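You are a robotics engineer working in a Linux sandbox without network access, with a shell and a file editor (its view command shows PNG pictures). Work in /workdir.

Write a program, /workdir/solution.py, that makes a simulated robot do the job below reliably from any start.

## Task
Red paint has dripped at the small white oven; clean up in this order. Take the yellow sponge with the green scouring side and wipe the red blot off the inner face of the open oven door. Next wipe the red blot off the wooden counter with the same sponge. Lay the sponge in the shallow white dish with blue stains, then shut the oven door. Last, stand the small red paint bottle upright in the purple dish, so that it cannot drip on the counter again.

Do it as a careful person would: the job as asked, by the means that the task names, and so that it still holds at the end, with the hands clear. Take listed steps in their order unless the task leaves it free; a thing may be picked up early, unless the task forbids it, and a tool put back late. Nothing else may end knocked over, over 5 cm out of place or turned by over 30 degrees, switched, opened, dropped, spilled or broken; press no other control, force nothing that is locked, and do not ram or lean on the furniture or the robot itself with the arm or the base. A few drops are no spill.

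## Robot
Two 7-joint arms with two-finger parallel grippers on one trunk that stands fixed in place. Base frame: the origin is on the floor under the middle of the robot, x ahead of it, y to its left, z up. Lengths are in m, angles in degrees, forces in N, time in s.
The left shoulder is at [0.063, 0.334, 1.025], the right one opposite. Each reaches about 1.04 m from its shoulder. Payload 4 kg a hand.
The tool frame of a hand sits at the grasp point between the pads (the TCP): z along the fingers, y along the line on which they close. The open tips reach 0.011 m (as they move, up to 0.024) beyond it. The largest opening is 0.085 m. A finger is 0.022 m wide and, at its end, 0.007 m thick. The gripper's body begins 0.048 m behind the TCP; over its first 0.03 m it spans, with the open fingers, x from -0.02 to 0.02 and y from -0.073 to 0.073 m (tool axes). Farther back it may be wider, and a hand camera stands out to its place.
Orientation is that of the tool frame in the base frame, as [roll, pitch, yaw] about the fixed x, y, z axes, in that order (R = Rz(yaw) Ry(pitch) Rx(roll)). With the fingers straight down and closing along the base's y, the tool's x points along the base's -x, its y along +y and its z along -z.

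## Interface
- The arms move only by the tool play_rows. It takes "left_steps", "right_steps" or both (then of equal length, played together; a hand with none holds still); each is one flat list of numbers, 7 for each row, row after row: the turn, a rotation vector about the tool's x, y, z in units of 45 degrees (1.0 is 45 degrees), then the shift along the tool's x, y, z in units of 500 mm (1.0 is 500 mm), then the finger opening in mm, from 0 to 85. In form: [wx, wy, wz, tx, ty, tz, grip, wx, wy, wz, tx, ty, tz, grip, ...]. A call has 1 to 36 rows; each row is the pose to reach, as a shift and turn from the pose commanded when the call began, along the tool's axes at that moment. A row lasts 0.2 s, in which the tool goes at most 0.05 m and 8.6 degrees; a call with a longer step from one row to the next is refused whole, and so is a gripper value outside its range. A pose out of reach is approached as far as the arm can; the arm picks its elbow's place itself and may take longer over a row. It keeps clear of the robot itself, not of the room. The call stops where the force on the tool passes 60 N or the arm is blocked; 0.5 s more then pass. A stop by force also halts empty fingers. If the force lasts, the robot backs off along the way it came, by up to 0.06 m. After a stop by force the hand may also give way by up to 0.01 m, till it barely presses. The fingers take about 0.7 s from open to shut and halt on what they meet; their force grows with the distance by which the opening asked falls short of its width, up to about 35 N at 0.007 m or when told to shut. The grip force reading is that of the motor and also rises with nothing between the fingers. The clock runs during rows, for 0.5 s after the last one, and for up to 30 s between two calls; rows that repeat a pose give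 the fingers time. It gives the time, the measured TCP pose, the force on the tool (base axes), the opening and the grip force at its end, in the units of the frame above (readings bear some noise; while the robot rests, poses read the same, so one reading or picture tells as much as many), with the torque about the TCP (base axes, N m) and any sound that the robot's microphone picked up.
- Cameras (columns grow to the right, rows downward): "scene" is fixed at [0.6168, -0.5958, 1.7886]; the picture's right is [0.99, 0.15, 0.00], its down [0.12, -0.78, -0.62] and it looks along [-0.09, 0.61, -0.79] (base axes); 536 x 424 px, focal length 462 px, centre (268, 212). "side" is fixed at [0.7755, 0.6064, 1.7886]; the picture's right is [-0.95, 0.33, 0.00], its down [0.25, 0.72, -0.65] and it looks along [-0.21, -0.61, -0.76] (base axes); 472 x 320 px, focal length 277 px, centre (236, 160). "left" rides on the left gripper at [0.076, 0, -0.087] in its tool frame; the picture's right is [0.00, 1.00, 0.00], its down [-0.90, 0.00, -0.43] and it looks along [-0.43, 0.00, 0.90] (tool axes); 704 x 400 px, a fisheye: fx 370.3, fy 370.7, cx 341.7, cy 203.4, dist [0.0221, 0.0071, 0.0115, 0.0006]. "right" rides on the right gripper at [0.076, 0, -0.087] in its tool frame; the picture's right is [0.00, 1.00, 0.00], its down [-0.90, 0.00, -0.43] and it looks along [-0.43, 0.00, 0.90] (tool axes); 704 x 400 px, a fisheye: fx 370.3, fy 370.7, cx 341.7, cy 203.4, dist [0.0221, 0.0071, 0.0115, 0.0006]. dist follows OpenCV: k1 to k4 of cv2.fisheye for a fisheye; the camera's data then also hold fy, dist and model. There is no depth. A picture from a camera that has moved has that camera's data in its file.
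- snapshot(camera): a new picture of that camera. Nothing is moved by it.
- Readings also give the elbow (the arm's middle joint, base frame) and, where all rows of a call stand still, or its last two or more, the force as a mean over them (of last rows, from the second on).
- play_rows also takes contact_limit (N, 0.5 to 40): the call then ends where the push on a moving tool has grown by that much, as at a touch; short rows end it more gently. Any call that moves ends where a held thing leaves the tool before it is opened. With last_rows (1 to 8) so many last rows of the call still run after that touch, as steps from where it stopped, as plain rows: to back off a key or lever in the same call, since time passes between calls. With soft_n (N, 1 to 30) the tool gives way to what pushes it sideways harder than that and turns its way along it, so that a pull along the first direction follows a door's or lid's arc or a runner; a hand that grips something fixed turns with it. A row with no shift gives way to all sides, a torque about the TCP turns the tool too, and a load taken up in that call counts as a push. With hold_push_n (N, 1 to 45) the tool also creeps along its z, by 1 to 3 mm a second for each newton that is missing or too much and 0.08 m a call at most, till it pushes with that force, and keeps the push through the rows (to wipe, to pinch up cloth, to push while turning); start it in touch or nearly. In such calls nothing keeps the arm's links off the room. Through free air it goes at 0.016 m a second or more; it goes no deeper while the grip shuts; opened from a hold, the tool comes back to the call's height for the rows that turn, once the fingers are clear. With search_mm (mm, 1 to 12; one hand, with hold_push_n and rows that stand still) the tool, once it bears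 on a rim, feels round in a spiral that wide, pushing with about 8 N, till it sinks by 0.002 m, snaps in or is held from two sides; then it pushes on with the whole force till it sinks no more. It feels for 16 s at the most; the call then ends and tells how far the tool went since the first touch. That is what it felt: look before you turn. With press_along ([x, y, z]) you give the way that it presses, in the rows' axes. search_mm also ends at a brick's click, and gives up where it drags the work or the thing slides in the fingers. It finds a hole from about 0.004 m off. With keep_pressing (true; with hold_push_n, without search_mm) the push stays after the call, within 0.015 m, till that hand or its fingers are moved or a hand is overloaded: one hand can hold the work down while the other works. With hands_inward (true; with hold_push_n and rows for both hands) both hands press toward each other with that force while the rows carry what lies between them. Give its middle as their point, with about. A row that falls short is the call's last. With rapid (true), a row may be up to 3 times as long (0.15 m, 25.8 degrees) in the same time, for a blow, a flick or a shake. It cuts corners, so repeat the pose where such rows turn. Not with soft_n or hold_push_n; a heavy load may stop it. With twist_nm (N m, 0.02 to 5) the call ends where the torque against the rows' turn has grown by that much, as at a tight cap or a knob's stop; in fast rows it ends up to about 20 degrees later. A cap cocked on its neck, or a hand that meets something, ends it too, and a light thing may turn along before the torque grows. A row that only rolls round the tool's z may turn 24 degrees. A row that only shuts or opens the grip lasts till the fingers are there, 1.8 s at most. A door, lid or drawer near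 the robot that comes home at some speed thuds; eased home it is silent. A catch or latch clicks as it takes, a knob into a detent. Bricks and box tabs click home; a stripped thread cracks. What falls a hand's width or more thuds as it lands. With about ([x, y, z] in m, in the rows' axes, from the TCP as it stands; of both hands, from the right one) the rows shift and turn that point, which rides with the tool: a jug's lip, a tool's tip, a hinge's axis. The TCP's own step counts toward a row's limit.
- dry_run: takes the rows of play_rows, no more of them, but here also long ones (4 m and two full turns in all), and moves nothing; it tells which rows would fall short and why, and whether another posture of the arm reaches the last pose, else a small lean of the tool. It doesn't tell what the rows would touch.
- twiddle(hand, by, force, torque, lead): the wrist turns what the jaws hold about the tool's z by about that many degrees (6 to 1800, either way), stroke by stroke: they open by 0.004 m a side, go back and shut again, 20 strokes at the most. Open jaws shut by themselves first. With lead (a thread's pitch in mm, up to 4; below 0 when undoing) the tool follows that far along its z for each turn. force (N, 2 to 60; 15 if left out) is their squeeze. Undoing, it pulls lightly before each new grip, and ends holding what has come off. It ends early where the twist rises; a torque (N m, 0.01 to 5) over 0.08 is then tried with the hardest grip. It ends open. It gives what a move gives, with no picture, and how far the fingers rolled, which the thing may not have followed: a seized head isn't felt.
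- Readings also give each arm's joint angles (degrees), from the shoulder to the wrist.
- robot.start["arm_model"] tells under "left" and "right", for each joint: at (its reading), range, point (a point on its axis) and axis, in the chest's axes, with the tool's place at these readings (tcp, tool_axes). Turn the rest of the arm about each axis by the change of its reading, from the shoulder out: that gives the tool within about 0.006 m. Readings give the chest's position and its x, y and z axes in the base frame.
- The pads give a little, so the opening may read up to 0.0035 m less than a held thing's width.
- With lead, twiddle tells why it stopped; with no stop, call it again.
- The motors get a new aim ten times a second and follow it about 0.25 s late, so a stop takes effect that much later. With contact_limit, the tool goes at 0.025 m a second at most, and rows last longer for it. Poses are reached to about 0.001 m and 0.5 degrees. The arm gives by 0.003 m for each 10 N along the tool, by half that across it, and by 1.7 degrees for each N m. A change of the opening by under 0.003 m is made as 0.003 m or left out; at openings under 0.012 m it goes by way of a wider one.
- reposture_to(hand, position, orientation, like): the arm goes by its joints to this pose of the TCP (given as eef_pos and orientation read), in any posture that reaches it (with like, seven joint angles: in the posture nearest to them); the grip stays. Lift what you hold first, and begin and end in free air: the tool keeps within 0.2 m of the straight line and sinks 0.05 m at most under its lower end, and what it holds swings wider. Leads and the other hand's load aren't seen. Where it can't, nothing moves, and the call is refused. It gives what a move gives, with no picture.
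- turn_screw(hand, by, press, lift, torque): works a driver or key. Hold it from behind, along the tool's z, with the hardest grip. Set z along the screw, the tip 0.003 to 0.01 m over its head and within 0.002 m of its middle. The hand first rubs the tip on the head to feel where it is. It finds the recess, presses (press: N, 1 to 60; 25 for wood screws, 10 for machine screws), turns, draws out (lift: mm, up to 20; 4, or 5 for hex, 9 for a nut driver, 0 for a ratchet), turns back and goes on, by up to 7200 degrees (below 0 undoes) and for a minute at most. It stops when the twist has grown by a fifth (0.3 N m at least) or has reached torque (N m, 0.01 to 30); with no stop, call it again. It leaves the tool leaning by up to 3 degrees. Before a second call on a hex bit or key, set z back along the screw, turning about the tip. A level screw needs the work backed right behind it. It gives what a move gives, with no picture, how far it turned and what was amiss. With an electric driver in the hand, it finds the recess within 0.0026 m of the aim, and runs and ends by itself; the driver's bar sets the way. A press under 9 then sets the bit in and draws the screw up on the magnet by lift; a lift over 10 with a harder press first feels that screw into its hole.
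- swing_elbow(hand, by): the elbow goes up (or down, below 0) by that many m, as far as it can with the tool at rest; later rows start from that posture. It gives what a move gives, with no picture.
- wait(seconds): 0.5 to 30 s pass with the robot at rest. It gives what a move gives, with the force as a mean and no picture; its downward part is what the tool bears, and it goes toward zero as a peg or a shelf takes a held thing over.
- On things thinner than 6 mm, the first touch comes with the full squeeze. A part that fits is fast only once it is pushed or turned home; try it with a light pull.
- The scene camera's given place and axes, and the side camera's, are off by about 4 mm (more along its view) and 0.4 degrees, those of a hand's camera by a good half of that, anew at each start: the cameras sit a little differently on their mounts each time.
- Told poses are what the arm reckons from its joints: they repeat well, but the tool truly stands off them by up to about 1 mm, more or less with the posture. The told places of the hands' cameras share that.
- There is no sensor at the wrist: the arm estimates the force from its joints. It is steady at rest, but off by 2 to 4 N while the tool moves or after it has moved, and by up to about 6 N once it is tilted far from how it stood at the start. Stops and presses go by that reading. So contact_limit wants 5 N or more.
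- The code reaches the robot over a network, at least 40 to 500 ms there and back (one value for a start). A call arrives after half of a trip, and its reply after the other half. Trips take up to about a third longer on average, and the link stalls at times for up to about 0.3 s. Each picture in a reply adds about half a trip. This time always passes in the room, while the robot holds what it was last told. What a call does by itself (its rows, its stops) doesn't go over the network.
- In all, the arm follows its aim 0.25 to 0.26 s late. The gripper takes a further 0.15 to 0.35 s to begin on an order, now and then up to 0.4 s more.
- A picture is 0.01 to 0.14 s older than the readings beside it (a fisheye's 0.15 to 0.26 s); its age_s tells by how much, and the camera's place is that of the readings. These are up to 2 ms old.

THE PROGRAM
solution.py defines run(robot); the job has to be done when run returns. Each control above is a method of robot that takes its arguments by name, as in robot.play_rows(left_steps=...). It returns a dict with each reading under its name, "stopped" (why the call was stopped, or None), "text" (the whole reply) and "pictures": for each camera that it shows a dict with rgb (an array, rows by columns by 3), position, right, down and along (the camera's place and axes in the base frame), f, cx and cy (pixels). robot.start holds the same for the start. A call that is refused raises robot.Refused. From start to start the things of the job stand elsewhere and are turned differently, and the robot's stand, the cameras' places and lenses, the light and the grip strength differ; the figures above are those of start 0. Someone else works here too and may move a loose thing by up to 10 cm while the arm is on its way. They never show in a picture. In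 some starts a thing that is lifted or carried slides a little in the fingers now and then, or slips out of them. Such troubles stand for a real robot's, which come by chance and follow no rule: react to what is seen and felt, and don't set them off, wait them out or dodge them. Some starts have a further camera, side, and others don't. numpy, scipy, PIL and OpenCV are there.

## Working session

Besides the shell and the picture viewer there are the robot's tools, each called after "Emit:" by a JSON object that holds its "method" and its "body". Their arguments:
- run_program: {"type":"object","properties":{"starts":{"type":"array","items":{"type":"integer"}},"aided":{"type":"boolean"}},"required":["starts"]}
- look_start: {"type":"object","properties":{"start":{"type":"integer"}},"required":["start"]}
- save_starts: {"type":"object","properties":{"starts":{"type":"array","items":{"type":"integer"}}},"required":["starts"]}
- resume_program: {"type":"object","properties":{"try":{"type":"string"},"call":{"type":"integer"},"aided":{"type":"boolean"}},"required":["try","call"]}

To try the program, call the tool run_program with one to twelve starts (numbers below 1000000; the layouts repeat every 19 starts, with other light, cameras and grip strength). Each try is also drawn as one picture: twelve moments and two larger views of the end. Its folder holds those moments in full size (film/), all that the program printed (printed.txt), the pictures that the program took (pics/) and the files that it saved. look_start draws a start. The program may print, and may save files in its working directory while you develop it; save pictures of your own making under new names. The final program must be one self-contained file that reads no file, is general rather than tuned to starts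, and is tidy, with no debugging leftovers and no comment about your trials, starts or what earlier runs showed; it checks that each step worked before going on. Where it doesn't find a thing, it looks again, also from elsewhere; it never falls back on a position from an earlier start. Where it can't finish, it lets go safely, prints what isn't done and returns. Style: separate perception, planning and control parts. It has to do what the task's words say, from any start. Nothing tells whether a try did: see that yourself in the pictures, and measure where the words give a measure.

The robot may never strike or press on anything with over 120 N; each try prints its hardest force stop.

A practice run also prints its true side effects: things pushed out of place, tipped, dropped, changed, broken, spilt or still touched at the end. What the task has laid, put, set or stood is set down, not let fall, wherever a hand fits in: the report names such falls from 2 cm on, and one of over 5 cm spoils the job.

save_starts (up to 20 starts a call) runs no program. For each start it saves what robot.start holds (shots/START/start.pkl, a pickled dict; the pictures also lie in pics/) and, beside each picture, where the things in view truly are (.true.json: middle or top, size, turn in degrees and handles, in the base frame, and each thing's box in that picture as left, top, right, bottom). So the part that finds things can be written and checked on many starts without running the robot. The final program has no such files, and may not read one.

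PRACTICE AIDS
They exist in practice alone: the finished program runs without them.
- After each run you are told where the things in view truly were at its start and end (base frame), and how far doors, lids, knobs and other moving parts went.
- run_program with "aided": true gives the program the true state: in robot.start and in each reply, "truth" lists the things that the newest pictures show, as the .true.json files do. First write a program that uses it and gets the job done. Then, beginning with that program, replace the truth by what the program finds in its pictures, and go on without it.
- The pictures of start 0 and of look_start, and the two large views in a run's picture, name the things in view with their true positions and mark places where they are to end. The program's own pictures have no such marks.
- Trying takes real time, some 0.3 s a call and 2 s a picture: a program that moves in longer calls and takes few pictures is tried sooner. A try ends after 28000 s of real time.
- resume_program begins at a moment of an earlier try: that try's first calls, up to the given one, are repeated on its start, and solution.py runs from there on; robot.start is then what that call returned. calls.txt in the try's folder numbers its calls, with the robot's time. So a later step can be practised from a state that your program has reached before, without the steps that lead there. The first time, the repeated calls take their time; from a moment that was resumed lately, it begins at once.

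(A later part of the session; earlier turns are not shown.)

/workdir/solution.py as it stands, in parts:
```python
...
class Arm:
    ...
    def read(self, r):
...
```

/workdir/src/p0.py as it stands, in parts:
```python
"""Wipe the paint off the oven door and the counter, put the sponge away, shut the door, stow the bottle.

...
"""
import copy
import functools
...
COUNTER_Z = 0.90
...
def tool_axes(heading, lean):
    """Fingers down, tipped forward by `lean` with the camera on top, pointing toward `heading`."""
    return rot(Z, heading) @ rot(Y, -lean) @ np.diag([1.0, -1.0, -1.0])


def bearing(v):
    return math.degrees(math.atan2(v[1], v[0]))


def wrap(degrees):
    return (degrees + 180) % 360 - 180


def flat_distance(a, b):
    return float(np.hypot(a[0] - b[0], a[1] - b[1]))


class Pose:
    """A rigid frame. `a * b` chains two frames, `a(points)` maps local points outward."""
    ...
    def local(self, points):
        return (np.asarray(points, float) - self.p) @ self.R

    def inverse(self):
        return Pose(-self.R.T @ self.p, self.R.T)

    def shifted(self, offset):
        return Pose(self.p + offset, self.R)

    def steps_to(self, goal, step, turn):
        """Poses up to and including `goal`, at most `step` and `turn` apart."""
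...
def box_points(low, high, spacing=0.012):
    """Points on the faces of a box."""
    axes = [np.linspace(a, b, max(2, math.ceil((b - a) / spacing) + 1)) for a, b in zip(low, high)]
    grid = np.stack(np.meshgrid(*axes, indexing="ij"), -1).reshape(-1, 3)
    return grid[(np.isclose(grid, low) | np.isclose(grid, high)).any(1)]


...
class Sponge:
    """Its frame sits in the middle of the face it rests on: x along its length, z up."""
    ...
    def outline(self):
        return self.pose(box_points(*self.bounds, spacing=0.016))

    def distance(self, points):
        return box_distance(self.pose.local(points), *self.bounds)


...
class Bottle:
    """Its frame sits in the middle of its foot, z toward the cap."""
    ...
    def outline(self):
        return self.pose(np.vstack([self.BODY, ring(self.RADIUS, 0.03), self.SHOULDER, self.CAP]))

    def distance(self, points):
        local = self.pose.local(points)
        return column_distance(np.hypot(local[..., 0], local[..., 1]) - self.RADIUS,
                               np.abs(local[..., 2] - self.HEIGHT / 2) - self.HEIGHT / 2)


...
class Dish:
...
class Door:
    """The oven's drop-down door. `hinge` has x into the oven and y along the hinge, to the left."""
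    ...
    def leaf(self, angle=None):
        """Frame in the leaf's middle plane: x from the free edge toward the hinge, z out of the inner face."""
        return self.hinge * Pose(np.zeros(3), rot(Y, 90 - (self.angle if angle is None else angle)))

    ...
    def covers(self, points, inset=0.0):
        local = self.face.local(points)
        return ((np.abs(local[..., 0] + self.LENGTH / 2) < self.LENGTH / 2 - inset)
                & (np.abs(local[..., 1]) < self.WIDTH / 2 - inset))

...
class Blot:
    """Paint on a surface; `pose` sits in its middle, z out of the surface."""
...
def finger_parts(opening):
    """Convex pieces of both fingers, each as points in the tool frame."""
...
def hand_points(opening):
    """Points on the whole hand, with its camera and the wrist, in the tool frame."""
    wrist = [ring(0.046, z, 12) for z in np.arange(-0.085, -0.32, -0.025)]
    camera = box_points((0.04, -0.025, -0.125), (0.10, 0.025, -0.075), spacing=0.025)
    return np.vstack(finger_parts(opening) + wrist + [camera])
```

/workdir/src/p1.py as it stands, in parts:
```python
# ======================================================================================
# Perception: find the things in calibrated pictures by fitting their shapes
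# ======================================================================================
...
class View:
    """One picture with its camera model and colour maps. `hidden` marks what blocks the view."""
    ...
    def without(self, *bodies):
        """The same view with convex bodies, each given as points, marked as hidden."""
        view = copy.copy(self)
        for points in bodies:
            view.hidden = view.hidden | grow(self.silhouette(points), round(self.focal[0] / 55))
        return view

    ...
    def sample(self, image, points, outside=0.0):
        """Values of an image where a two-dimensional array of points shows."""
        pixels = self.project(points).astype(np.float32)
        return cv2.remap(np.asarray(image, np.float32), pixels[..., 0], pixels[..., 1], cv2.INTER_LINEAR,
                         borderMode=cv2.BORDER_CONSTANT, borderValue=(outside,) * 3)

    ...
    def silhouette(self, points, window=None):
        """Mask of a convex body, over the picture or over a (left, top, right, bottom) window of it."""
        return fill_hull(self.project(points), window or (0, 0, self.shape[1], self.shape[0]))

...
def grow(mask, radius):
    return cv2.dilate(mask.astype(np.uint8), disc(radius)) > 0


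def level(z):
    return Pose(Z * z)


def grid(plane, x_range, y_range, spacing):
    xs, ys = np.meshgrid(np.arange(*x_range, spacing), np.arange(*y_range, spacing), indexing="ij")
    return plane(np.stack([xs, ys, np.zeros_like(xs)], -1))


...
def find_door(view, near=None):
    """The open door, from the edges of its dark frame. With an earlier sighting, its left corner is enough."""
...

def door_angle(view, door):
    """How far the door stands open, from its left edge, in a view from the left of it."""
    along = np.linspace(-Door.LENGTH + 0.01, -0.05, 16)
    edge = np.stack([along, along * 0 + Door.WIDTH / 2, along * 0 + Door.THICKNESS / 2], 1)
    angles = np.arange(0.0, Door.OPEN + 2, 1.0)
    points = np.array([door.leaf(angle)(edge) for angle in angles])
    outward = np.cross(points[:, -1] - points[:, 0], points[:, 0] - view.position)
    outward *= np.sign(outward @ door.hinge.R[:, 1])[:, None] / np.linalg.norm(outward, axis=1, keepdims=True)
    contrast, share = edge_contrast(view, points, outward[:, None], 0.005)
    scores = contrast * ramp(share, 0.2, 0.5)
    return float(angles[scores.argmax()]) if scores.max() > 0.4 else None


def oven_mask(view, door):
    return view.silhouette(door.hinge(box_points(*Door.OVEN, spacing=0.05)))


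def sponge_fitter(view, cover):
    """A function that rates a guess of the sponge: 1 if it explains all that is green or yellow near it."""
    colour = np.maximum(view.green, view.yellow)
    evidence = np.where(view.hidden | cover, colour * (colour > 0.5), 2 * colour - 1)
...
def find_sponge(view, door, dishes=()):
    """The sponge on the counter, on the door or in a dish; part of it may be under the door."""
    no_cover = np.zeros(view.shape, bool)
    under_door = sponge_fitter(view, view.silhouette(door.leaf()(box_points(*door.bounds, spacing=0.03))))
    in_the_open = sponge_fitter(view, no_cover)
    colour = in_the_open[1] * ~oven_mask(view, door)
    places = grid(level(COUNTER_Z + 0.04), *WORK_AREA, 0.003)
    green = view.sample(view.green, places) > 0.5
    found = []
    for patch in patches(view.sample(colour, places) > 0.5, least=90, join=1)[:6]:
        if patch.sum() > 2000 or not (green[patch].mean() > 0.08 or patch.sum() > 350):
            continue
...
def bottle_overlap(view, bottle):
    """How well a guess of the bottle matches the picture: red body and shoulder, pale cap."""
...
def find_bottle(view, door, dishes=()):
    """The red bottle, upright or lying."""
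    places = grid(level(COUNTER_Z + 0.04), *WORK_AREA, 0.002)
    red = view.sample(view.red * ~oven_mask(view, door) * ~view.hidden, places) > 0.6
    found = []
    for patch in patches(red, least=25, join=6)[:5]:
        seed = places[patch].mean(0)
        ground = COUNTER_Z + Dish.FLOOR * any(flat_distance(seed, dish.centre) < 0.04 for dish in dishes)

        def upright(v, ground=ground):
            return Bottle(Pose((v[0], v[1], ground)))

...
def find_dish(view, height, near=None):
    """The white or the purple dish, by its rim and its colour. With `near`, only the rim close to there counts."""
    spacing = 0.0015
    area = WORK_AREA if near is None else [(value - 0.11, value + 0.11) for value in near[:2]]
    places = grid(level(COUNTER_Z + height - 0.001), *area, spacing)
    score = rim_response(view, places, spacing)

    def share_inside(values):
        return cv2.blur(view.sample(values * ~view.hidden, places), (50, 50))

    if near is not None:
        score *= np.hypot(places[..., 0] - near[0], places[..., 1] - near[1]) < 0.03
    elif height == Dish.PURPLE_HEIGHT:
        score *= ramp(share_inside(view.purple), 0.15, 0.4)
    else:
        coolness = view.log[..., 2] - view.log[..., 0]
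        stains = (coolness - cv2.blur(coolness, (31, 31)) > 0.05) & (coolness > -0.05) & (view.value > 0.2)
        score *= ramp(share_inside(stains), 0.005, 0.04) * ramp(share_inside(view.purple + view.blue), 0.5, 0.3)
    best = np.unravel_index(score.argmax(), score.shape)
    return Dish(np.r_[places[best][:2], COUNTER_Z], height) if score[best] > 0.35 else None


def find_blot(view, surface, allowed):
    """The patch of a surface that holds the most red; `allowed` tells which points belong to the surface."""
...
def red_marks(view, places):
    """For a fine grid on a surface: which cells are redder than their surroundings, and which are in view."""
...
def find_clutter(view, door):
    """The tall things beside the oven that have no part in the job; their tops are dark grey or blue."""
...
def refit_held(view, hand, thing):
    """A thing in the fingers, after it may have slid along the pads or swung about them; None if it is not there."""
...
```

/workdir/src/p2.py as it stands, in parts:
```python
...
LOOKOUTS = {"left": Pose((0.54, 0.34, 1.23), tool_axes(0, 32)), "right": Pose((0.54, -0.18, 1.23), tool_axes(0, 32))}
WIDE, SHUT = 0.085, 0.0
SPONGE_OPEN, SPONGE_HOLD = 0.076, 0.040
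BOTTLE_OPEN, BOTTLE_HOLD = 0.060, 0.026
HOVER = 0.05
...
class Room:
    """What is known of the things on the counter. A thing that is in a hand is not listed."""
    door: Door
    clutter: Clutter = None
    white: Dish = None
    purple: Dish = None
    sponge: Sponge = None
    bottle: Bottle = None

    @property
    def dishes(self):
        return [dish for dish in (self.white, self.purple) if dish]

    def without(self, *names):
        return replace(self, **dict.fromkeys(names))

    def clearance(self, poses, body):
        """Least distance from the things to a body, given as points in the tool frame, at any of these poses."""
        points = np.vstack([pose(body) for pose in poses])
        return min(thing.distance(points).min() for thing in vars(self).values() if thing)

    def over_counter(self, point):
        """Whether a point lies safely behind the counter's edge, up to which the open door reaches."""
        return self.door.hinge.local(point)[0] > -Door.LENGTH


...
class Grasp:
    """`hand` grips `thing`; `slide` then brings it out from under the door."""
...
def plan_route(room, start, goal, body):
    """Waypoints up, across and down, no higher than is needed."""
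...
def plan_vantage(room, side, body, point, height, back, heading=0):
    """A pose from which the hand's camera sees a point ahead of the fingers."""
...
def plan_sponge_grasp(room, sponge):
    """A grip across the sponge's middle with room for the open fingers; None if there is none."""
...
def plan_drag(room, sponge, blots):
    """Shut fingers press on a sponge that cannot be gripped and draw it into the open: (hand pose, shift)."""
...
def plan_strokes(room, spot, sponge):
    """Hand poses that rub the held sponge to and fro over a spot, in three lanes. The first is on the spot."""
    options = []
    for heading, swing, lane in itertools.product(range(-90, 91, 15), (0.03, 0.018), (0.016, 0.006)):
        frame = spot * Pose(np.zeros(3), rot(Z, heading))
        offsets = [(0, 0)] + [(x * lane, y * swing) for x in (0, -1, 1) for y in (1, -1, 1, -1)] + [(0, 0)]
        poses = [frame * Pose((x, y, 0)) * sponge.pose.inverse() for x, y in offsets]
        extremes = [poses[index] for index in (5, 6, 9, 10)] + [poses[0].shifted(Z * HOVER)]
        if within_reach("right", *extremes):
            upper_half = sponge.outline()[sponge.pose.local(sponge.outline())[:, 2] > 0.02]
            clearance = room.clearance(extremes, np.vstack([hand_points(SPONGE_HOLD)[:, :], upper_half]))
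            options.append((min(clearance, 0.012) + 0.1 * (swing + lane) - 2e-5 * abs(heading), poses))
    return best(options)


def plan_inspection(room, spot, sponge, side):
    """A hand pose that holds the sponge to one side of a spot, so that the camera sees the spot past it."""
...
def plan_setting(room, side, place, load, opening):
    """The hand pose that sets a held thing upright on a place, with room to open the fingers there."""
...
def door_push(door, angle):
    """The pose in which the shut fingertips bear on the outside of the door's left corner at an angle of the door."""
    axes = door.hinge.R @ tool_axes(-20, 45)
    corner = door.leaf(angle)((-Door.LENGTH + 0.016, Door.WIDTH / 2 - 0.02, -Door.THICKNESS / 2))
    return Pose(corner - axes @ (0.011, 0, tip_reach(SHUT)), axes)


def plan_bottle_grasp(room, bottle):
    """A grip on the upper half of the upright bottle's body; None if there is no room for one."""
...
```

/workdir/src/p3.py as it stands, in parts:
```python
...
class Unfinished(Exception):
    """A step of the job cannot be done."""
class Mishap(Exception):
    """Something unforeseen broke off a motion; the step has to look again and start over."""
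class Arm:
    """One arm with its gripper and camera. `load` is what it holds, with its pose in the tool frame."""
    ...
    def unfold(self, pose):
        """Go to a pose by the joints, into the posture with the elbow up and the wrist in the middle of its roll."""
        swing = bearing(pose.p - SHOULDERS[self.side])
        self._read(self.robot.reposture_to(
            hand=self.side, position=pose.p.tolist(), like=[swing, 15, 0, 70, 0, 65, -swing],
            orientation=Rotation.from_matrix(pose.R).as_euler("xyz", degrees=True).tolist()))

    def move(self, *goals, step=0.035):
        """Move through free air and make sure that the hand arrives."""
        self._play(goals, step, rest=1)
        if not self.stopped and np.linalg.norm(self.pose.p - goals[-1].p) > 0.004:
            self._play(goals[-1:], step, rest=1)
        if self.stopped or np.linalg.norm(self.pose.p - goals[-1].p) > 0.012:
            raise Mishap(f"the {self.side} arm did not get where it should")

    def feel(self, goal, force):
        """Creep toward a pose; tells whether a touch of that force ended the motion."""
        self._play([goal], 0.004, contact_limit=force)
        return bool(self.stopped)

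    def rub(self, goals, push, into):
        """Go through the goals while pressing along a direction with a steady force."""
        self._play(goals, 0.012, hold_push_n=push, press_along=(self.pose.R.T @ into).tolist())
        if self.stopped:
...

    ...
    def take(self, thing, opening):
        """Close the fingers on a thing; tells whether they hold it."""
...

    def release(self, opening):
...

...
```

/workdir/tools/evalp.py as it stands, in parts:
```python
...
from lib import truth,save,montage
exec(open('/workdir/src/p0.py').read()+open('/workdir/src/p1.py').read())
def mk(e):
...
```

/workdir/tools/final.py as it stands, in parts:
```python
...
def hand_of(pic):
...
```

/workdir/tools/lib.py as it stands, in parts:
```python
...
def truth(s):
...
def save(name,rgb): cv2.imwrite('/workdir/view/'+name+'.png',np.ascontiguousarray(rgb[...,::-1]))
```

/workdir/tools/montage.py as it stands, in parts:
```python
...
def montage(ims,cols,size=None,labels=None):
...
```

```bash
cd /workdir && python3 - <<'EOF'
p=open('src/p1.py').read()
a=p.index("def door_angle"); b=p.index("def oven_mask")
p=p[:a]+p[b:]
open('src/p1.py','w').write(p)
p=open('src/p2.py').read()
p=p.replace("    door: Door\n    clutter","    door: Door = None\n    clutter")
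p=p.replace("return min(thing.distance(points).min() for thing in vars(self).values() if thing)","return min((thing.distance(points).min() for thing in vars(self).values() if thing), default=1.0)")
p=p.replace("hand_points(SPONGE_HOLD)[:, :]","hand_points(SPONGE_HOLD)")
open('src/p2.py','w').write(p)
EOF
cat > src/p4.py <<'EOF'
# ======================================================================================
# The job: each step looks, plans, acts and checks, and starts over after a mishap
# ======================================================================================


def retried(step):
    """After a mishap, draw the hands back and run the step again, up to a limit."""
    @functools.wraps(step)
    def run_step(job, *args):
        for _ in range(8):
            try:
                return step(job, *args)
            except Mishap as mishap:
                reason = str(mishap)
                print(f"Starting over: {reason}.")
                job.draw_back()
        raise Unfinished(reason)
    return run_step


class Job:
    def __init__(self, robot):
        self.robot = robot
        self.left, self.right = Arm(robot, "left"), Arm(robot, "right")
        self.fixed_cameras = [name for name in ("scene", "side") if name in robot.start["pictures"]]
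        self.room = Room()
        self.blots = {}

    # ---- Getting about and looking ----

    def travel(self, arm, goal):
        arm.move(*plan_route(self.room, arm.pose, goal, arm.body), step=0.025 if arm.load else 0.035)

    def draw_back(self):
        for arm in (self.left, self.right):
            if arm.pose.p[2] < COUNTER_Z + 0.11:
                with contextlib.suppress(Mishap):
                    arm.move(arm.pose.shifted(Z * HOVER) if arm.load else arm.pose * Pose(-Z * 0.07), step=0.02)

    def look(self, arm):
        """A view from a hand. It also tells how the hand's load sits now."""
        view = arm.look()
        if not arm.load:
            return view
        held = refit_held(view, arm.pose, arm.held)
        if held:
            arm.load = replace(held, pose=arm.pose.inverse() * held.pose)
        return view.without(arm.held.outline())

    def views(self, arm, point, height):
        """Views of a place: from above it, then from the other cameras, then from higher up and from its sides."""
        def from_above(rise, sideways):
            back = 0.125 if arm.load else 0.06
            self.travel(arm, plan_vantage(self.room, arm.side, arm.body, point + Y * sideways, height + rise, back))
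            return self.look(arm)

        yield from_above(0, 0)
        yield (self.left if arm is self.right else self.right).look()
        for camera in self.fixed_cameras:
            yield View(self.robot.snapshot(camera=camera)["pictures"][camera])
        for sideways in (0, 0.12, -0.12):
            yield from_above(0.03 if arm.load else 0.1, sideways)

    def search(self, what, find, arm, point, height):
        for view in self.views(arm, np.asarray(point, float), height):
            found = find(view)
            if found:
                return found
        raise Unfinished(f"{what} is nowhere to be seen")

    def locate(self, what, find, arm, point, height):
        """Search for a thing; if it is not where it was, go there and look again."""
        for _ in range(3):
            thing = self.search(what, find, arm, point, height)
            if flat_distance(thing.middle, point) < 0.04:
                break
            point = thing.middle
        return thing

    def see_sponge(self, view):
        return find_sponge(view, self.room.door, self.room.dishes)

    def see_bottle(self, view):
        return find_bottle(view, self.room.door, self.room.dishes)

    def see_door_blot(self, view):
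        door = self.room.door
        return find_blot(view, door.face, lambda points: door.covers(points, 0.012))

    def see_counter_blot(self, view):
        room = self.room

        def on_counter(points):
            x, y, _ = np.moveaxis(room.door.hinge.local(points), -1, 0)
            return (x > -Door.LENGTH - 0.02) & (x < 0.03) & (y > Door.WIDTH / 2)

        return find_blot(view.without(room.bottle.outline(), room.purple.outline()), level(COUNTER_Z), on_counter)

    @retried
    def survey(self):
        room = self.room
        for arm in (self.left, self.right):
            arm.unfold(LOOKOUTS[arm.side])
        seen = {arm: arm.look() for arm in (self.left, self.right)}

        def sight(what, find, arm):
            return find(seen[arm]) or self.search(what, find, arm, LOOKOUTS[arm.side].p + X * 0.1, 0.25)

        room.door = sight("the open oven door", find_door, self.right)
        room.clutter = find_clutter(seen[self.left], room.door)
        room.white = sight("the white dish", lambda view: find_dish(view, Dish.WHITE_HEIGHT), self.right)
        room.purple = sight("the purple dish", lambda view: find_dish(view, Dish.PURPLE_HEIGHT), self.left)
        room.bottle = sight("the paint bottle", self.see_bottle, self.left)
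        room.sponge = sight("the sponge", self.see_sponge, self.right)
        self.blots["door"] = sight("the blot on the door", self.see_door_blot, self.right)
        self.blots["counter"] = sight("the blot on the counter", self.see_counter_blot, self.right)
        self.travel(self.left, LOOKOUTS["left"])

    # ---- The sponge ----

    def fetch_sponge(self):
        """Get the sponge into the right hand, unless it is there."""
        arm, room = self.right, self.room
        for _ in range(12):
            if arm.load:
                return
            arm.opening = WIDE
            room.sponge = self.locate("the sponge", self.see_sponge, arm,
                                      room.sponge.middle if room.sponge else arm.pose.p, 0.16)
            grasp = plan_sponge_grasp(room, room.sponge)
            if grasp:
                self.grip_sponge(grasp)
            else:
                self.drag_sponge()
        raise Unfinished("the sponge cannot be gripped")

    def drag_sponge(self):
        arm, room = self.right, self.room
        drag = plan_drag(room, room.sponge, self.blots.values()) or plan_drag(room, room.sponge, ())
        if not drag:
            raise Unfinished("the sponge is out of the fingers' reach")
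        hand, shift = drag
        arm.opening = SHUT
        self.travel(arm, hand.shifted(Z * HOVER))
        arm.move(hand, step=0.01)
        arm.move(hand.shifted(shift), step=0.005)
        arm.move(arm.pose.shifted(Z * HOVER), step=0.02)
        room.sponge = replace(room.sponge, pose=room.sponge.pose.shifted(shift))

    def grip_sponge(self, grasp):
        arm, room = self.right, self.room
        arm.opening = grasp.thing.size[1] + SPONGE_OPEN - Sponge.FLAT[1]
        self.travel(arm, grasp.hand.shifted(Z * HOVER))
        sponge = self.see_sponge(arm.look())
        fresh = sponge and plan_sponge_grasp(room, sponge)
        room.sponge = sponge or room.sponge
        if not fresh or len(grasp.hand.steps_to(fresh.hand, 0.015, 20)) > 1:
            return
        arm.move(fresh.hand.shifted(Z * 0.035))
        if arm.feel(fresh.hand, 8):
            raise Mishap("the fingers met something beside the sponge")
        if not arm.take(fresh.thing, fresh.thing.size[1] * SPONGE_HOLD / Sponge.FLAT[1]):
            arm.release(SPONGE_OPEN)
            raise Mishap("the fingers missed the sponge")
        room.sponge = None
        free = arm.pose.shifted(fresh.slide + Z * 0.003)
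        arm.move(free, free.shifted(Z * 0.03), step=0.01)
        self.look(arm)

    @retried
    def inspect(self, blot, places):
        """The red marks on a grid of places round a blot."""
        self.fetch_sponge()
        arm = self.right
        middle = np.linalg.norm(places - blot.pose.p, axis=-1) < blot.radius + 0.015
        for side in (-1, 1):
            self.travel(arm, plan_inspection(self.room, blot.pose, arm.load, side))
            others = [thing.outline() for thing in (self.room.bottle, *self.room.dishes)]
            marks, seen = red_marks(self.look(arm).without(*others), places)
            if seen[middle].mean() > 0.9:
                return marks
        raise Mishap("the place of the blot is hidden")

    @retried
    def scrub(self, spot, room_without_surface):
        self.fetch_sponge()
        arm, normal = self.right, spot.R[:, 2]
        strokes = plan_strokes(room_without_surface(), spot, arm.load)
        if not strokes:
            raise Unfinished("the blot is out of reach")
        self.travel(arm, strokes[0].shifted(normal * 0.025))
        if not arm.feel(strokes[0].shifted(-normal * 0.02), 6):
            raise Mishap("the sponge did not meet the surface")
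        depth = normal * ((arm.pose.p - strokes[0].p) @ normal - 0.003)
        arm.rub([pose.shifted(depth) for pose in strokes], 7, -normal)
        arm.move(arm.pose.shifted(normal * 0.04), step=0.02)

    def wipe(self, name):
        """Rub a blot, and then whatever is left of it, until the camera sees no paint there."""
        blot, door = self.blots[name], self.room.door
        places = grid(blot.pose, (-0.07, 0.07), (-0.085, 0.085), 0.0005)
        on_surface = door.covers(places, 0.012) if name == "door" else ~door.covers(places, -0.04)
        apart = np.linalg.norm(places - blot.pose.p, axis=-1) > blot.radius + 0.012
        old_marks = grow(self.inspect(blot, places) & apart, 8)
        spot = blot.pose
        for _ in range(6):
            self.scrub(spot, lambda: self.room)
            paint = self.inspect(blot, places) & on_surface & ~old_marks
            if paint.sum() < 3:
                del self.blots[name]
                return
            spot = Pose(places[paint].mean(0), spot.R)
        raise Unfinished(f"paint is left on the {name}")

    def set_down(self, arm, name, opening):
        """Lower the hand's load into the middle of a dish until it touches, and let go there."""
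        room, dish = self.room, getattr(self.room, name)
        height = arm.pose.p[2] - arm.held.outline()[:, 2].min() + 0.055
        dish = self.locate(f"the {name} dish", lambda view: find_dish(view, dish.height), arm, dish.centre, height)
        for rise in (dish.height + 0.018, 0.02):
            setattr(room, name, dish)
            hand = plan_setting(room, arm.side, dish.centre + Z * Dish.FLOOR, arm.load, opening)
            if not hand:
                raise Unfinished(f"the {name} dish is out of reach")
            if rise == 0.02:
                break
            self.travel(arm, hand.shifted(Z * rise))
            dish = find_dish(self.look(arm), dish.height, near=dish.centre)
            if not dish:
                raise Mishap(f"the {name} dish is no longer under the hand")
        arm.move(hand.shifted(Z * 0.02), step=0.01)
        if not arm.feel(hand.shifted(-Z * 0.02), 5) or arm.pose.p[2] > hand.p[2] + 0.012:
            raise Mishap(f"no touch on the floor of the {name} dish")
        thing = arm.held
        arm.release(opening)
        return thing

    @retried
    def lay_sponge(self):
        self.fetch_sponge()
        arm, room = self.right, self.room
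        room.sponge = self.set_down(arm, "white", SPONGE_OPEN - 0.006)
        arm.move(arm.pose.shifted(Z * HOVER), step=0.02)
        room.sponge = self.locate("the sponge", self.see_sponge, arm, room.white.centre, 0.16)
        dish = find_dish(arm.look(), Dish.WHITE_HEIGHT, near=room.white.centre)
        if not dish or flat_distance(room.sponge.middle, dish.centre) > 0.02:
            raise Mishap("the sponge does not lie in the middle of the white dish")

    # ---- The door ----

    @retried
    def shut_door(self):
        """Lift the door by its corner with the fingertips, follow its arc, and press it home."""
        arm, room = self.right, self.room
        inward = room.door.hinge.R[:, 0]
        arm.opening = SHUT
        self.travel(arm, door_push(room.door, Door.OPEN + 6).shifted(Z * 0.1 - inward * 0.05))
        door = find_door(arm.look(), near=room.door) or room.door
        arc = [door_push(door, angle) for angle in np.linspace(Door.OPEN + 6, 10, 27)]
        arm.move(arc[0].shifted(-inward * 0.05), step=0.025)
        arm.move(*arc, step=0.013)
        clicked = arm.clicked
        for force in (10, 25, 40):
            arm.feel(door_push(door, -4), force)
            clicked = clicked or arm.clicked
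            if clicked:
                break
        home = clicked or (door_push(door, 0).p - arm.pose.p) @ inward < 0.006
        arm.move(arm.pose.shifted(-inward * 0.12), step=0.02)
        arm.opening = WIDE
        arm.move(LOOKOUTS["right"])
        if not home or find_door(arm.look(), near=door):
            raise Mishap("the oven door is not shut")
        room.door = replace(door, angle=0.0)

    # ---- The bottle ----

    def fetch_bottle(self):
        """Get the bottle into the left hand, unless it is there."""
        arm, room = self.left, self.room
        for _ in range(8):
            if arm.load:
                return
            arm.opening = BOTTLE_OPEN
            room.bottle = self.locate("the paint bottle", self.see_bottle, arm,
                                      room.bottle.middle if room.bottle else arm.pose.p, 0.19)
            grasp = room.bottle.tilt < 10 and plan_bottle_grasp(room, room.bottle)
            if not grasp:
                break
            self.grip_bottle(grasp)
        raise Unfinished("the paint bottle cannot be gripped")

    def grip_bottle(self, grasp):
        arm, room = self.left, self.room
        self.travel(arm, grasp.hand * Pose(-Z * 0.075))
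        bottle = self.see_bottle(arm.look())
        room.bottle = bottle or room.bottle
        if not bottle or bottle.tilt > 10 or flat_distance(bottle.middle, grasp.thing.middle) > 0.008:
            return
        arm.move(grasp.hand.shifted(bottle.middle - grasp.thing.middle), step=0.015)
        if not arm.take(bottle, BOTTLE_HOLD):
            arm.release(BOTTLE_OPEN)
            raise Mishap("the fingers missed the paint bottle")
        room.bottle = None
        arm.move(arm.pose.shifted(Z * 0.02), step=0.01)
        self.look(arm)

    @retried
    def stand_bottle(self):
        self.fetch_bottle()
        arm, room = self.left, self.room
        room.bottle = self.set_down(arm, "purple", BOTTLE_OPEN)
        arm.move(arm.pose * Pose(-Z * 0.09), step=0.015)
        room.bottle = self.locate("the paint bottle", self.see_bottle, arm, room.purple.centre, 0.19)
        dish = find_dish(arm.look(), Dish.PURPLE_HEIGHT, near=room.purple.centre)
        if not dish or room.bottle.tilt > 10 or flat_distance(room.bottle.middle, dish.centre) > 0.025:
            raise Mishap("the paint bottle does not stand in the purple dish")

    # ---- The end ----

    def clear_hands(self):
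        """Set down whatever is still held, and take both hands up and away."""
        for arm in (self.left, self.right):
            with contextlib.suppress(Mishap, self.robot.Refused):
                if arm.load:
                    arm.feel(arm.pose.shifted(-Z * (arm.held.outline()[:, 2].min() - COUNTER_Z + 0.01)), 6)
                    arm.release(SPONGE_OPEN)
                    arm.move(arm.pose * Pose(-Z * 0.08), step=0.02)
                self.travel(arm, LOOKOUTS[arm.side])


def run(robot):
    job = Job(robot)
    steps = [("look over the counter", job.survey),
             ("wipe the oven door", lambda: job.wipe("door")),
             ("wipe the counter", lambda: job.wipe("counter")),
             ("lay the sponge in the white dish", job.lay_sponge),
             ("shut the oven door", job.shut_door),
             ("stand the paint bottle in the purple dish", job.stand_bottle)]
    for index, (name, step) in enumerate(steps):
        try:
            step()
        except (Unfinished, robot.Refused) as reason:
            print(f"Stopped: {reason}. Not done: {'; '.join(name for name, _ in steps[index:])}.")
            break
        print(f"Done: {name}.")
    job.clear_hands()
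EOF
sed -i 's/^import copy$/import contextlib\nimport copy/' src/p0.py
cat > src/dbg.py <<'EOF'


# ---- development logging ----
import pickle, time
LOG = {"t": 0, "n": 0}
def _fmt(x):
    if isinstance(x, (Sponge, Bottle)):
        R = x.pose.R
        return "%s(%s yaw %.0f up %s%s)" % (type(x).__name__, x.pose.p.round(3).tolist(), bearing(R[:, 0] if abs(R[2, 2]) > 0.5 else R[:, 2]), R[:, 2].round(2).tolist(), " h%.0f" % (x.size[2] * 1000) if isinstance(x, Sponge) else "")
    if isinstance(x, Dish): return "Dish(%s %.3f)" % (x.centre[:2].round(3).tolist(), x.height)
    if isinstance(x, Door): return "Door(%s %.1f)" % (x.hinge.p[:2].round(3).tolist(), bearing(x.hinge.R[:, 0]))
    if isinstance(x, Blot): return "Blot(%s %.3f)" % (x.pose.p.round(3).tolist(), x.radius)
    if isinstance(x, Pose): return "Pose(%s h%.0f l%.0f)" % (x.p.round(3).tolist(), bearing(x.R[:, 1]) + 90, math.degrees(math.acos(-x.R[2, 2])))
    if isinstance(x, Grasp): return "Grasp(%s slide %.3f clear %.3f)" % (_fmt(x.hand), np.linalg.norm(x.slide), x.clearance)
    if isinstance(x, np.ndarray): return str(x.round(3).tolist())
    if isinstance(x, tuple): return " ".join(map(_fmt, x))
    if isinstance(x, list): return _fmt(x[0]) + ".." + _fmt(x[min(5, len(x) - 1)])
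    return str(x)
_file = open("log.txt", "w") if __name__ != "final" else None
def _log(*a):
    print("#%d t%.1f" % (LOG["n"], LOG["t"]), *a, file=_file, flush=True)
def _wrap(name, fmt=_fmt):
    f = globals()[name]
    depth = [0]
    def g(*a, **k):
        t0 = time.process_time()
        LOG["depth"] = LOG.get("depth", 0) + 1
        try:
            r = f(*a, **k)
        finally:
            LOG["depth"] -= 1
        if LOG["depth"] == 0:
            _log(name, fmt(r) if fmt.__code__.co_argcount == 1 else fmt(r, a), "cpu %.1f" % (time.process_time() - t0))
        return r
    globals()[name] = g
for _n in "find_door find_sponge find_bottle find_dish find_blot plan_sponge_grasp plan_drag plan_strokes plan_setting plan_bottle_grasp".split():
    _wrap(_n)
_wrap("red_marks", lambda r: "marks %d seen %.2f" % (r[0].sum(), r[1].mean()))
_wrap("refit_held", lambda r, a: "None" if r is None else "mid %s turn %.0f" % (((r.middle - a[2].middle) * 1000).round().tolist(), math.degrees((Rotation.from_matrix(r.pose.R @ a[2].pose.R.T).as_rotvec()) @ a[1].R[:, 1])))
class _Spy:
    def __init__(self, robot): self._r = robot
    def __getattr__(self, name):
        v = getattr(self._r, name)
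        if name in ("start", "Refused"): return v
        def call(**k):
            r = v(**k); LOG["n"] += 1; LOG["t"] = r.get("t", LOG["t"])
            if name == "snapshot":
                if "truth" in r: _log("  truth", {t["name"][-6:]: t["centre"] for t in r["truth"] if "door" not in t["name"]})
                return r
            side = k.get("hand") or ("left" if "left_steps" in k else "right")
            notes = [l for l in r["text"].split("\n") if not l.startswith(("left_", "right_", "chest", "t:")) and "joints allow" not in l]
            _log("  ", side[0], name[:4], len(k.get(side + "_steps", [])) // 7, {a: b for a, b in k.items() if a in ("contact_limit", "hold_push_n")} or "", r[side + "_eef_pos"], "F", r[side + "_contact_force"], "gap", r[side + "_finger_gap"], r[side + "_gripper_force"], "q", [round(q) for q in r[side + "_joint angles"]], *[n[:170] for n in notes])
            return r
        return call
_run = run
def run(robot):
    _run(_Spy(robot))
EOF
cat > tools/build.sh <<'EOF'
#!/bin/bash
cd /workdir; cat src/p0.py src/p1.py src/p2.py src/p3.py src/p4.py > solution.py
[ "$1" = dbg ] && cat src/dbg.py >> solution.py
python3 -m py_compile solution.py && rm -rf __pycache__; wc -l solution.py
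EOF
chmod +x tools/build.sh; tools/build.sh dbg; for f in 0 1 2 3; do tail -c 30 src/p$f.py | od -c | tail -3; done
```

```text
1372 solution.py
0000000   p   e   n   i   n   g   )       +       w   r   i   s   t    
0000020   +       [   c   a   m   e   r   a   ]   )  \n  \n  \n
0000036
0000000   a   m   s   )       i   f       t   o   p       >       0   .
0000020   2       e   l   s   e       N   o   n   e  \n  \n  \n
0000036
0000000   c   l   e   a   r   a   n   c   e       >       0   .   0   0
0000020   2       e   l   s   e       N   o   n   e  \n  \n  \n
0000036
0000000   i   n       f   i   n   g   e   r   _   p   a   r   t   s   (
0000020   s   e   l   f   .   g   a   p   )   )   )  \n  \n  \n
0000036
```

```bash
cd /workdir && cat > tools/evalp.py <<'EOF'
from final import *
import time
def mk(e):
    v=View(e['pic'])
    if e['cam'] in('left','right'):
        p,R,g=e[e['cam']]; return v.without(*(Pose(p,R)(part) for part in finger_parts(g)))
    return v
mm=lambda a,b:'None' if a is None else '(%.0f,%.0f)'%tuple((np.array(a[:2])-b[:2])*1000)
hp=lambda x:'%s h%.0f l%.0f'%(x.p.round(3).tolist(),wrap(bearing(x.R[:,1])+90),math.degrees(math.acos(-x.R[2,2])))
for f in sorted(glob.glob('/workdir/runs/008_*/data.pkl')):
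    s=int(f.split('start')[1].split('/')[0]); T=truth(s%19); d=pickle.load(open(f,'rb')); L,R,S,RS,LB=map(mk,d); t0=time.time()
    door=find_door(R); dc=T['clay oven door']; d2=find_door(RS,door)
    out=[s,'door',*[mm(x and x.hinge.p,[dc['pivot'][0],dc['centre'][1]]) for x in(door,d2)]]
    room=Room(door,find_clutter(L,door),find_dish(R,0.02),find_dish(L,0.036))
    for v in (L,LB,R,S):
        b=find_bottle(v,door); out+=['bo',mm(b and b.pose.p,T['separated paint bottle']['centre']),b and round(b.tilt)]
    room.bottle=find_bottle(LB,door); room.sponge=find_sponge(RS,door)
    j=Job.__new__(Job); j.room=room
    bl=[j.see_door_blot(R),j.see_counter_blot(R)]
    out+=[(door.hinge.local(b.pose.p).round(3).tolist(),round(b.radius,3)) for b in bl]
    t1=time.time()
    g=plan_sponge_grasp(room,room.sponge)
    out+=['\n   sp',door.hinge.local(room.sponge.pose.p).round(3),round(bearing(room.sponge.pose.R[:,0]))]
    if g: out+=['grasp',hp(g.hand),g.slide.round(3),round(g.clearance,3)]
    else:
        dr=plan_drag(room,room.sponge,bl); out+=['drag',dr and hp(dr[0]),dr and dr[1].round(3)]
    out+=['%.1fs'%(time.time()-t1)]
    ax=tool_axes(0,30); load=Sponge(Pose(Z*0.018-ax[:,2]*0.021,ax).inverse()); room.sponge=None
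    for b in bl:
        st=plan_strokes(room,b.pose,load); out+=['\n   strokes',hp(st[0]),round(np.linalg.norm(st[1].p-st[2].p),3),round(np.linalg.norm(st[1].p-st[5].p),3),'insp',hp(plan_inspection(room,b.pose,load,-1))]
    out+=['\n   set',hp(plan_setting(room,'right',room.white.centre,load,0.07))]
    g=plan_bottle_grasp(room,room.bottle); out+=['bottle',hp(g.hand),round(g.clearance,3)]
    load=Bottle(g.hand.inverse()*room.bottle.pose); room.bottle=None
    out+=['set',hp(plan_setting(room,'left',room.purple.centre,load,0.06))]
    print(*out,round(time.time()-t0))
EOF
cd tools && python3 evalp.py
```

```text
19 door (3,-1) (2,0) bo (2,-0) 0 bo (1,1) 0 bo (-87,-487) 90 bo None None ([-0.158, 0.002, 0.026], 0.025) ([-0.177, 0.34, -0.022], 0.016) 
   sp [-0.184  0.182 -0.022] 84 drag [0.6, -0.099, 0.947] h0 l17 [0.    0.022 0.   ] 0.1s 
   strokes [0.626, -0.311, 0.986] h0 l23 0.06 0.016 insp [0.638, -0.436, 1.035] h0 l23 
   strokes [0.602, 0.027, 0.936] h0 l30 0.06 0.016 insp [0.607, -0.098, 1.016] h0 l30 
   set [0.759, -0.055, 0.936] h10 l30 bottle [0.742, 0.168, 0.969] h-10 l30 0.028 set [0.692, 0.279, 0.969] h0 l30 3
20 door (3,3) (2,5) bo (1,3) 0 bo (1,3) 0 bo (33,-492) 90 bo (8,-482) 0 ([-0.157, 0.002, 0.026], 0.025) ([-0.175, 0.341, -0.022], 0.017) 
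   sp [-0.21   0.218 -0.022] -170 drag [0.571, -0.097, 0.946] h1 l21 [0.019 0.033 0.   ] 0.5s 
   strokes [0.628, -0.307, 0.985] h0 l23 0.06 0.016 insp [0.639, -0.432, 1.034] h0 l23 
   strokes [0.605, 0.032, 0.936] h0 l30 0.06 0.016 insp [0.61, -0.093, 1.016] h0 l30 
   set [0.732, -0.012, 0.936] h10 l30 bottle [0.62, 0.181, 0.969] h-10 l30 0.036 set [0.731, 0.221, 0.969] h0 l30 4
21 door (3,2) (1,5) bo (2,-1) 0 bo (3,-2) 0 bo None None bo (4,-2) 0 ([-0.158, 0.001, 0.026], 0.024) ([-0.177, 0.339, -0.022], 0.016) 
   sp [-0.173  0.218 -0.022] 102 grasp [0.616, -0.037, 0.939] h-78 l10 [0.    0.014 0.   ] 0.025 0.0s 
   strokes [0.626, -0.257, 0.986] h-0 l23 0.06 0.016 insp [0.636, -0.382, 1.034] h-0 l23 
   strokes [0.604, 0.081, 0.936] h0 l30 0.06 0.016 insp [0.609, -0.044, 1.016] h0 l30 
   set [0.76, -0.001, 0.936] h10 l30 bottle [0.627, 0.361, 0.969] h70 l30 0.022 set [0.713, 0.216, 0.969] h-10 l30 3Traceback (most recent call last):
  File "/workdir/tools/evalp.py", line 20, in <module>
    out+=[(door.hinge.local(b.pose.p).round(3).tolist(),round(b.radius,3)) for b in bl]
                            ^^^^^^
AttributeError: 'NoneType' object has no attribute 'pose'
```

```bash
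cd /workdir && python3 - <<'EOF'
p=open('src/p1.py').read()
p=p.replace('''def oven_mask(view, door):
    return view.silhouette(door.hinge(box_points(*Door.OVEN, spacing=0.05)))
''','''def oven_mask(view, door):
    return view.silhouette(door.hinge(box_points(*Door.OVEN, spacing=0.05)))


def leaf_mask(view, door):
    return view.silhouette(door.leaf()(box_points(*door.bounds, spacing=0.03)))
''')
p=p.replace("under_door = sponge_fitter(view, view.silhouette(door.leaf()(box_points(*door.bounds, spacing=0.03))))","under_door = sponge_fitter(view, leaf_mask(view, door))")
p=p.replace("red = view.sample(view.red * ~oven_mask(view, door) * ~view.hidden, places) > 0.6","red = view.sample(view.red * ~(oven_mask(view, door) | leaf_mask(view, door) | view.hidden), places) > 0.6")
open('src/p1.py','w').write(p)
p=open('tools/evalp.py').read()
p=p.replace("b and round(b.tilt)]","b and round(b.tilt),b and round(np.divide(*bottle_overlap(v,b)),2)]")
p=p.replace("    out+=[(door.hinge.local(b.pose.p)","    if None in bl: print(s,'NOBLOT',bl); save('a',(R.rgb*255).astype(np.uint8)); continue\n    out+=[(door.hinge.local(b.pose.p)")
open('tools/evalp.py','w').write(p)
EOF
cd tools && python3 evalp.py | grep -v "^   strokes"
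```

```text
19 door (3,-1) (2,0) bo (2,-0) 0 0.36 bo (1,1) 0 0.52 bo (-1,-2) 0 0.47 bo None None None ([-0.158, 0.002, 0.026], 0.025) ([-0.177, 0.34, -0.022], 0.016) 
   sp [-0.184  0.182 -0.022] 84 drag [0.6, -0.099, 0.947] h0 l17 [0.    0.022 0.   ] 0.1s 
   set [0.759, -0.055, 0.936] h10 l30 bottle [0.742, 0.168, 0.969] h-10 l30 0.028 set [0.692, 0.279, 0.969] h0 l30 3
20 door (3,3) (2,5) bo (1,3) 0 0.47 bo (1,3) 0 0.55 bo (4,3) 0 0.34 bo None None None ([-0.157, 0.002, 0.026], 0.025) ([-0.175, 0.341, -0.022], 0.017) 
   sp [-0.21   0.218 -0.022] -170 drag [0.571, -0.097, 0.946] h1 l21 [0.019 0.033 0.   ] 0.5s 
   set [0.732, -0.012, 0.936] h10 l30 bottle [0.62, 0.181, 0.969] h-10 l30 0.036 set [0.731, 0.221, 0.969] h0 l30 3
21 door (3,2) (1,5) bo (2,-1) 0 0.46 bo (3,-2) 0 0.57 bo None None None bo (4,-2) 0 0.42 ([-0.158, 0.001, 0.026], 0.024) ([-0.177, 0.339, -0.022], 0.016) 
   sp [-0.173  0.218 -0.022] 102 grasp [0.616, -0.037, 0.939] h-78 l10 [0.    0.014 0.   ] 0.025 0.0s 
   set [0.76, -0.001, 0.936] h10 l30 bottle [0.627, 0.361, 0.969] h70 l30 0.022 set [0.713, 0.216, 0.969] h-10 l30 3
22 NOBLOT [Blot(pose=<final.Pose object at 0x7f2cf6074590>, radius=0.023770029067993165), None]
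23 door (2,6) (2,8) bo (2,-1) 0 0.49 bo (3,1) 0 0.55 bo (-2,0) 0 0.36 bo None None None ([-0.158, 0.002, 0.026], 0.025) ([-0.177, 0.336, -0.022], 0.016) 
   sp [-0.242  0.224 -0.022] 75 grasp [0.544, -0.086, 0.939] h75 l10 [-0.     0.009  0.   ] 0.016 0.0s 
   set [0.729, -0.036, 0.936] h10 l30 bottle [0.615, 0.173, 0.969] h-10 l30 0.042 set [0.728, 0.24, 0.969] h0 l30 3
24 door (4,-2) (3,1) bo (6,-1) 0 0.47 bo (3,-2) 0 0.64 bo None None None bo (-0,-9) 0 0.5 ([-0.158, 0.002, 0.026], 0.025) ([-0.177, 0.341, -0.022], 0.017) 
   sp [-0.157  0.224 -0.022] 153 grasp [0.622, -0.082, 0.934] h-27 l40 [0.    0.005 0.   ] 0.005 0.0s 
   set [0.763, -0.054, 0.936] h10 l30 bottle [0.725, 0.307, 0.969] h-10 l30 0.022 set [0.752, 0.097, 0.969] h-10 l30 3
25 door (5,3) (5,8) bo (3,-1) 0 0.32 bo (2,3) 0 0.5 bo (-1,-3) 0 0.31 bo None None None ([-0.158, 0.002, 0.026], 0.024) ([-0.178, 0.336, -0.022], 0.016) 
   sp [-0.152  0.236 -0.022] 174 grasp [0.631, -0.072, 0.938] h-6 l20 [-0.  0.  0.] 0.008 0.0s 
   set [0.757, -0.054, 0.936] h10 l30 bottle [0.692, 0.097, 0.969] h-10 l30 0.031 set [0.686, 0.227, 0.969] h0 l30 3
26 door (2,1) (2,3) bo (4,-1) 0 0.58 bo (2,-2) 0 0.53 bo None None None bo (10,-8) 0 0.64 ([-0.158, 0.003, 0.026], 0.025) ([-0.177, 0.337, -0.022], 0.017) 
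   sp [-0.143  0.217 -0.022] 80 grasp [0.645, -0.099, 0.938] h80 l20 [0.    0.014 0.   ] 0.013 0.0s 
   set [0.76, -0.054, 0.936] h10 l30 bottle [0.599, 0.3, 0.969] h20 l30 0.024 set [0.713, 0.236, 0.969] h0 l30 3
27 door (1,5) (1,6) bo (-1,-0) 0 0.52 bo (0,-1) 0 0.61 bo (-5,6) 0 0.55 bo (-8,12) 0 0.4 ([-0.157, 0.001, 0.026], 0.025) ([-0.175, 0.34, -0.022], 0.016) 
   sp [-0.226  0.197 -0.022] -180 drag [0.56, -0.145, 0.947] h0 l19 [0.006 0.021 0.   ] 0.3s 
   set [0.757, -0.097, 0.936] h10 l30 bottle [0.522, 0.232, 0.969] h-10 l30 0.059 set [0.686, 0.108, 0.969] h-10 l30 3
28 door (7,1) (6,2) bo (2,2) 0 0.5 bo (2,1) 0 0.55 bo (3,4) 0 0.46 bo None None None ([-0.158, 0.002, 0.026], 0.025) ([-0.177, 0.342, -0.022], 0.017) 
   sp [-0.235  0.199 -0.022] -7 drag [0.555, -0.105, 0.947] h0 l19 [0.006 0.021 0.   ] 0.3s 
   set [0.741, -0.052, 0.936] h10 l30 bottle [0.537, 0.226, 0.969] h-10 l30 0.082 set [0.688, 0.195, 0.969] h-10 l30 3
```

View /workdir/view/a.png

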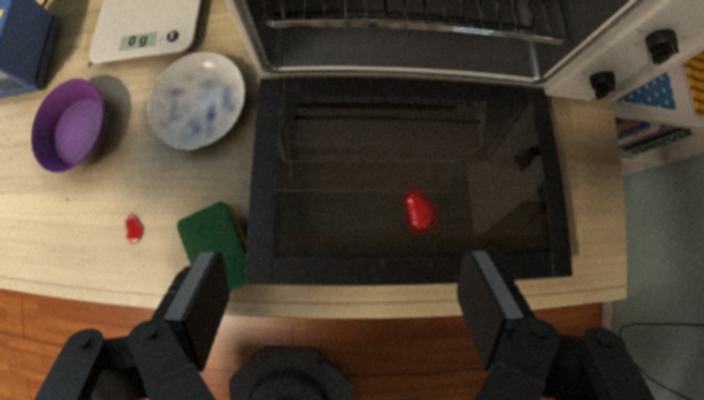

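```bash
cd /workdir/tools && cat > t2.py <<'EOF'
from final import *
for f in sorted(glob.glob('/workdir/runs/008_*/data.pkl')):
    s=int(f.split('start')[1].split('/')[0]); T=truth(s%19); d=pickle.load(open(f,'rb'))
    dc=T['clay oven door']; out=[s]
    for e in d[:2]:
      v=View(e['pic'])
      for P in (Pose([dc['pivot'][0]-0.177,dc['centre'][1]+0.34,0.9]),Pose([dc['pivot'][0]-0.158,dc['centre'][1],0.948])):
        pl=grid(P,(-.03,.03),(-.03,.03),0.001); m=v.sample(v.red,pl)>0.3; lg=v.sample(v.log,pl)[m]
        if m.sum(): out+=[m.sum(),'rg %.2f bg %.2f |'%(np.median(lg[:,0]-lg[:,1]),np.median(lg[:,2]-lg[:,1]))]
    print(*out)
EOF
python3 t2.py
```

```text
19 650 rg 1.52 bg -0.15 | 624 rg 1.18 bg -0.08 | 1352 rg 1.06 bg -0.15 |
20 676 rg 1.60 bg -0.11 | 652 rg 1.24 bg -0.09 | 1292 rg 1.08 bg -0.17 |
21 664 rg 1.50 bg -0.12 | 626 rg 1.24 bg -0.12 | 1244 rg 1.07 bg -0.17 |
22 647 rg 1.60 bg -0.16 | 571 rg 1.18 bg -0.10 | 1187 rg 1.05 bg -0.17 |
23 683 rg 1.60 bg -0.10 | 638 rg 1.18 bg -0.05 | 1290 rg 1.00 bg -0.11 |
24 717 rg 1.49 bg -0.04 | 655 rg 1.16 bg -0.08 | 1321 rg 1.03 bg -0.14 |
25 689 rg 1.62 bg -0.14 | 621 rg 1.27 bg -0.10 | 1282 rg 1.11 bg -0.16 |
26 668 rg 1.62 bg -0.14 | 662 rg 1.13 bg -0.05 | 1333 rg 1.00 bg -0.10 |
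27 705 rg 1.38 bg -0.10 | 665 rg 1.16 bg -0.09 | 1303 rg 1.06 bg -0.14 |
28 658 rg 1.56 bg -0.11 | 672 rg 1.17 bg -0.05 | 1340 rg 1.02 bg -0.13 |
```

```bash
cd /workdir/tools && cat > t2.py <<'EOF'
from final import *
exec(open('evalp.py').read().split("for f in sorted")[0])
d=pickle.load(open('/workdir/runs/008_start22/data.pkl','rb')); L,R,S,RS,LB=map(mk,d); T=truth(3)
door=find_door(R); print(door.hinge.p,T['separated paint bottle']['centre'])
for v in (L,LB):
    b=find_bottle(v,door); print(b.pose.p,b.tilt,bottle_overlap(v,b))
    t=Bottle(Pose(np.array(T['separated paint bottle']['centre'])*[1,1,0]+[0.002,0,0.9])); print(bottle_overlap(v,t))
print(find_dish(L,0.036))
save('a',montage([(v.rgb*255).astype(np.uint8) for v in (L,LB)],2,(704,400)))
EOF
python3 t2.py
```

```text
[ 0.7908125 -0.260125   0.922    ] [0.733, 0.481, 0.949]Traceback (most recent call last):
  File "/workdir/tools/t2.py", line 6, in <module>
    b=find_bottle(v,door); print(b.pose.p,b.tilt,bottle_overlap(v,b))
                                 ^^^^^^
AttributeError: 'NoneType' object has no attribute 'pose'
```

View /workdir/view/a.png

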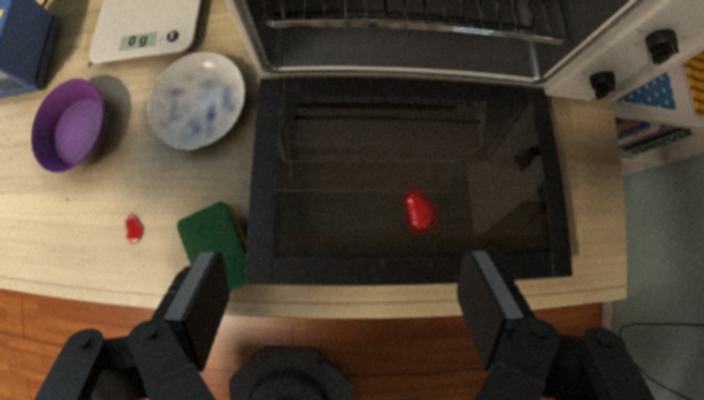

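```bash
cd /workdir/tools && sed -i 's/b=find_bottle(v,door); print(b.pose.p,b.tilt,bottle_overlap(v,b))/b=find_bottle(v,door); print(b and (b.pose.p,b.tilt,bottle_overlap(v,b)))/' t2.py && python3 t2.py
```

```text
[ 0.7908125 -0.260125   0.922    ] [0.733, 0.481, 0.949]
None
(306.534423828125, 1830)
(array([0.61460206, 0.07553302, 0.9       ]), 0.0, (239.552978515625, 407))
(602.3704223632812, 2791)
Dish(centre=array([0.7465, 0.185 , 0.9   ]), height=0.036)
```

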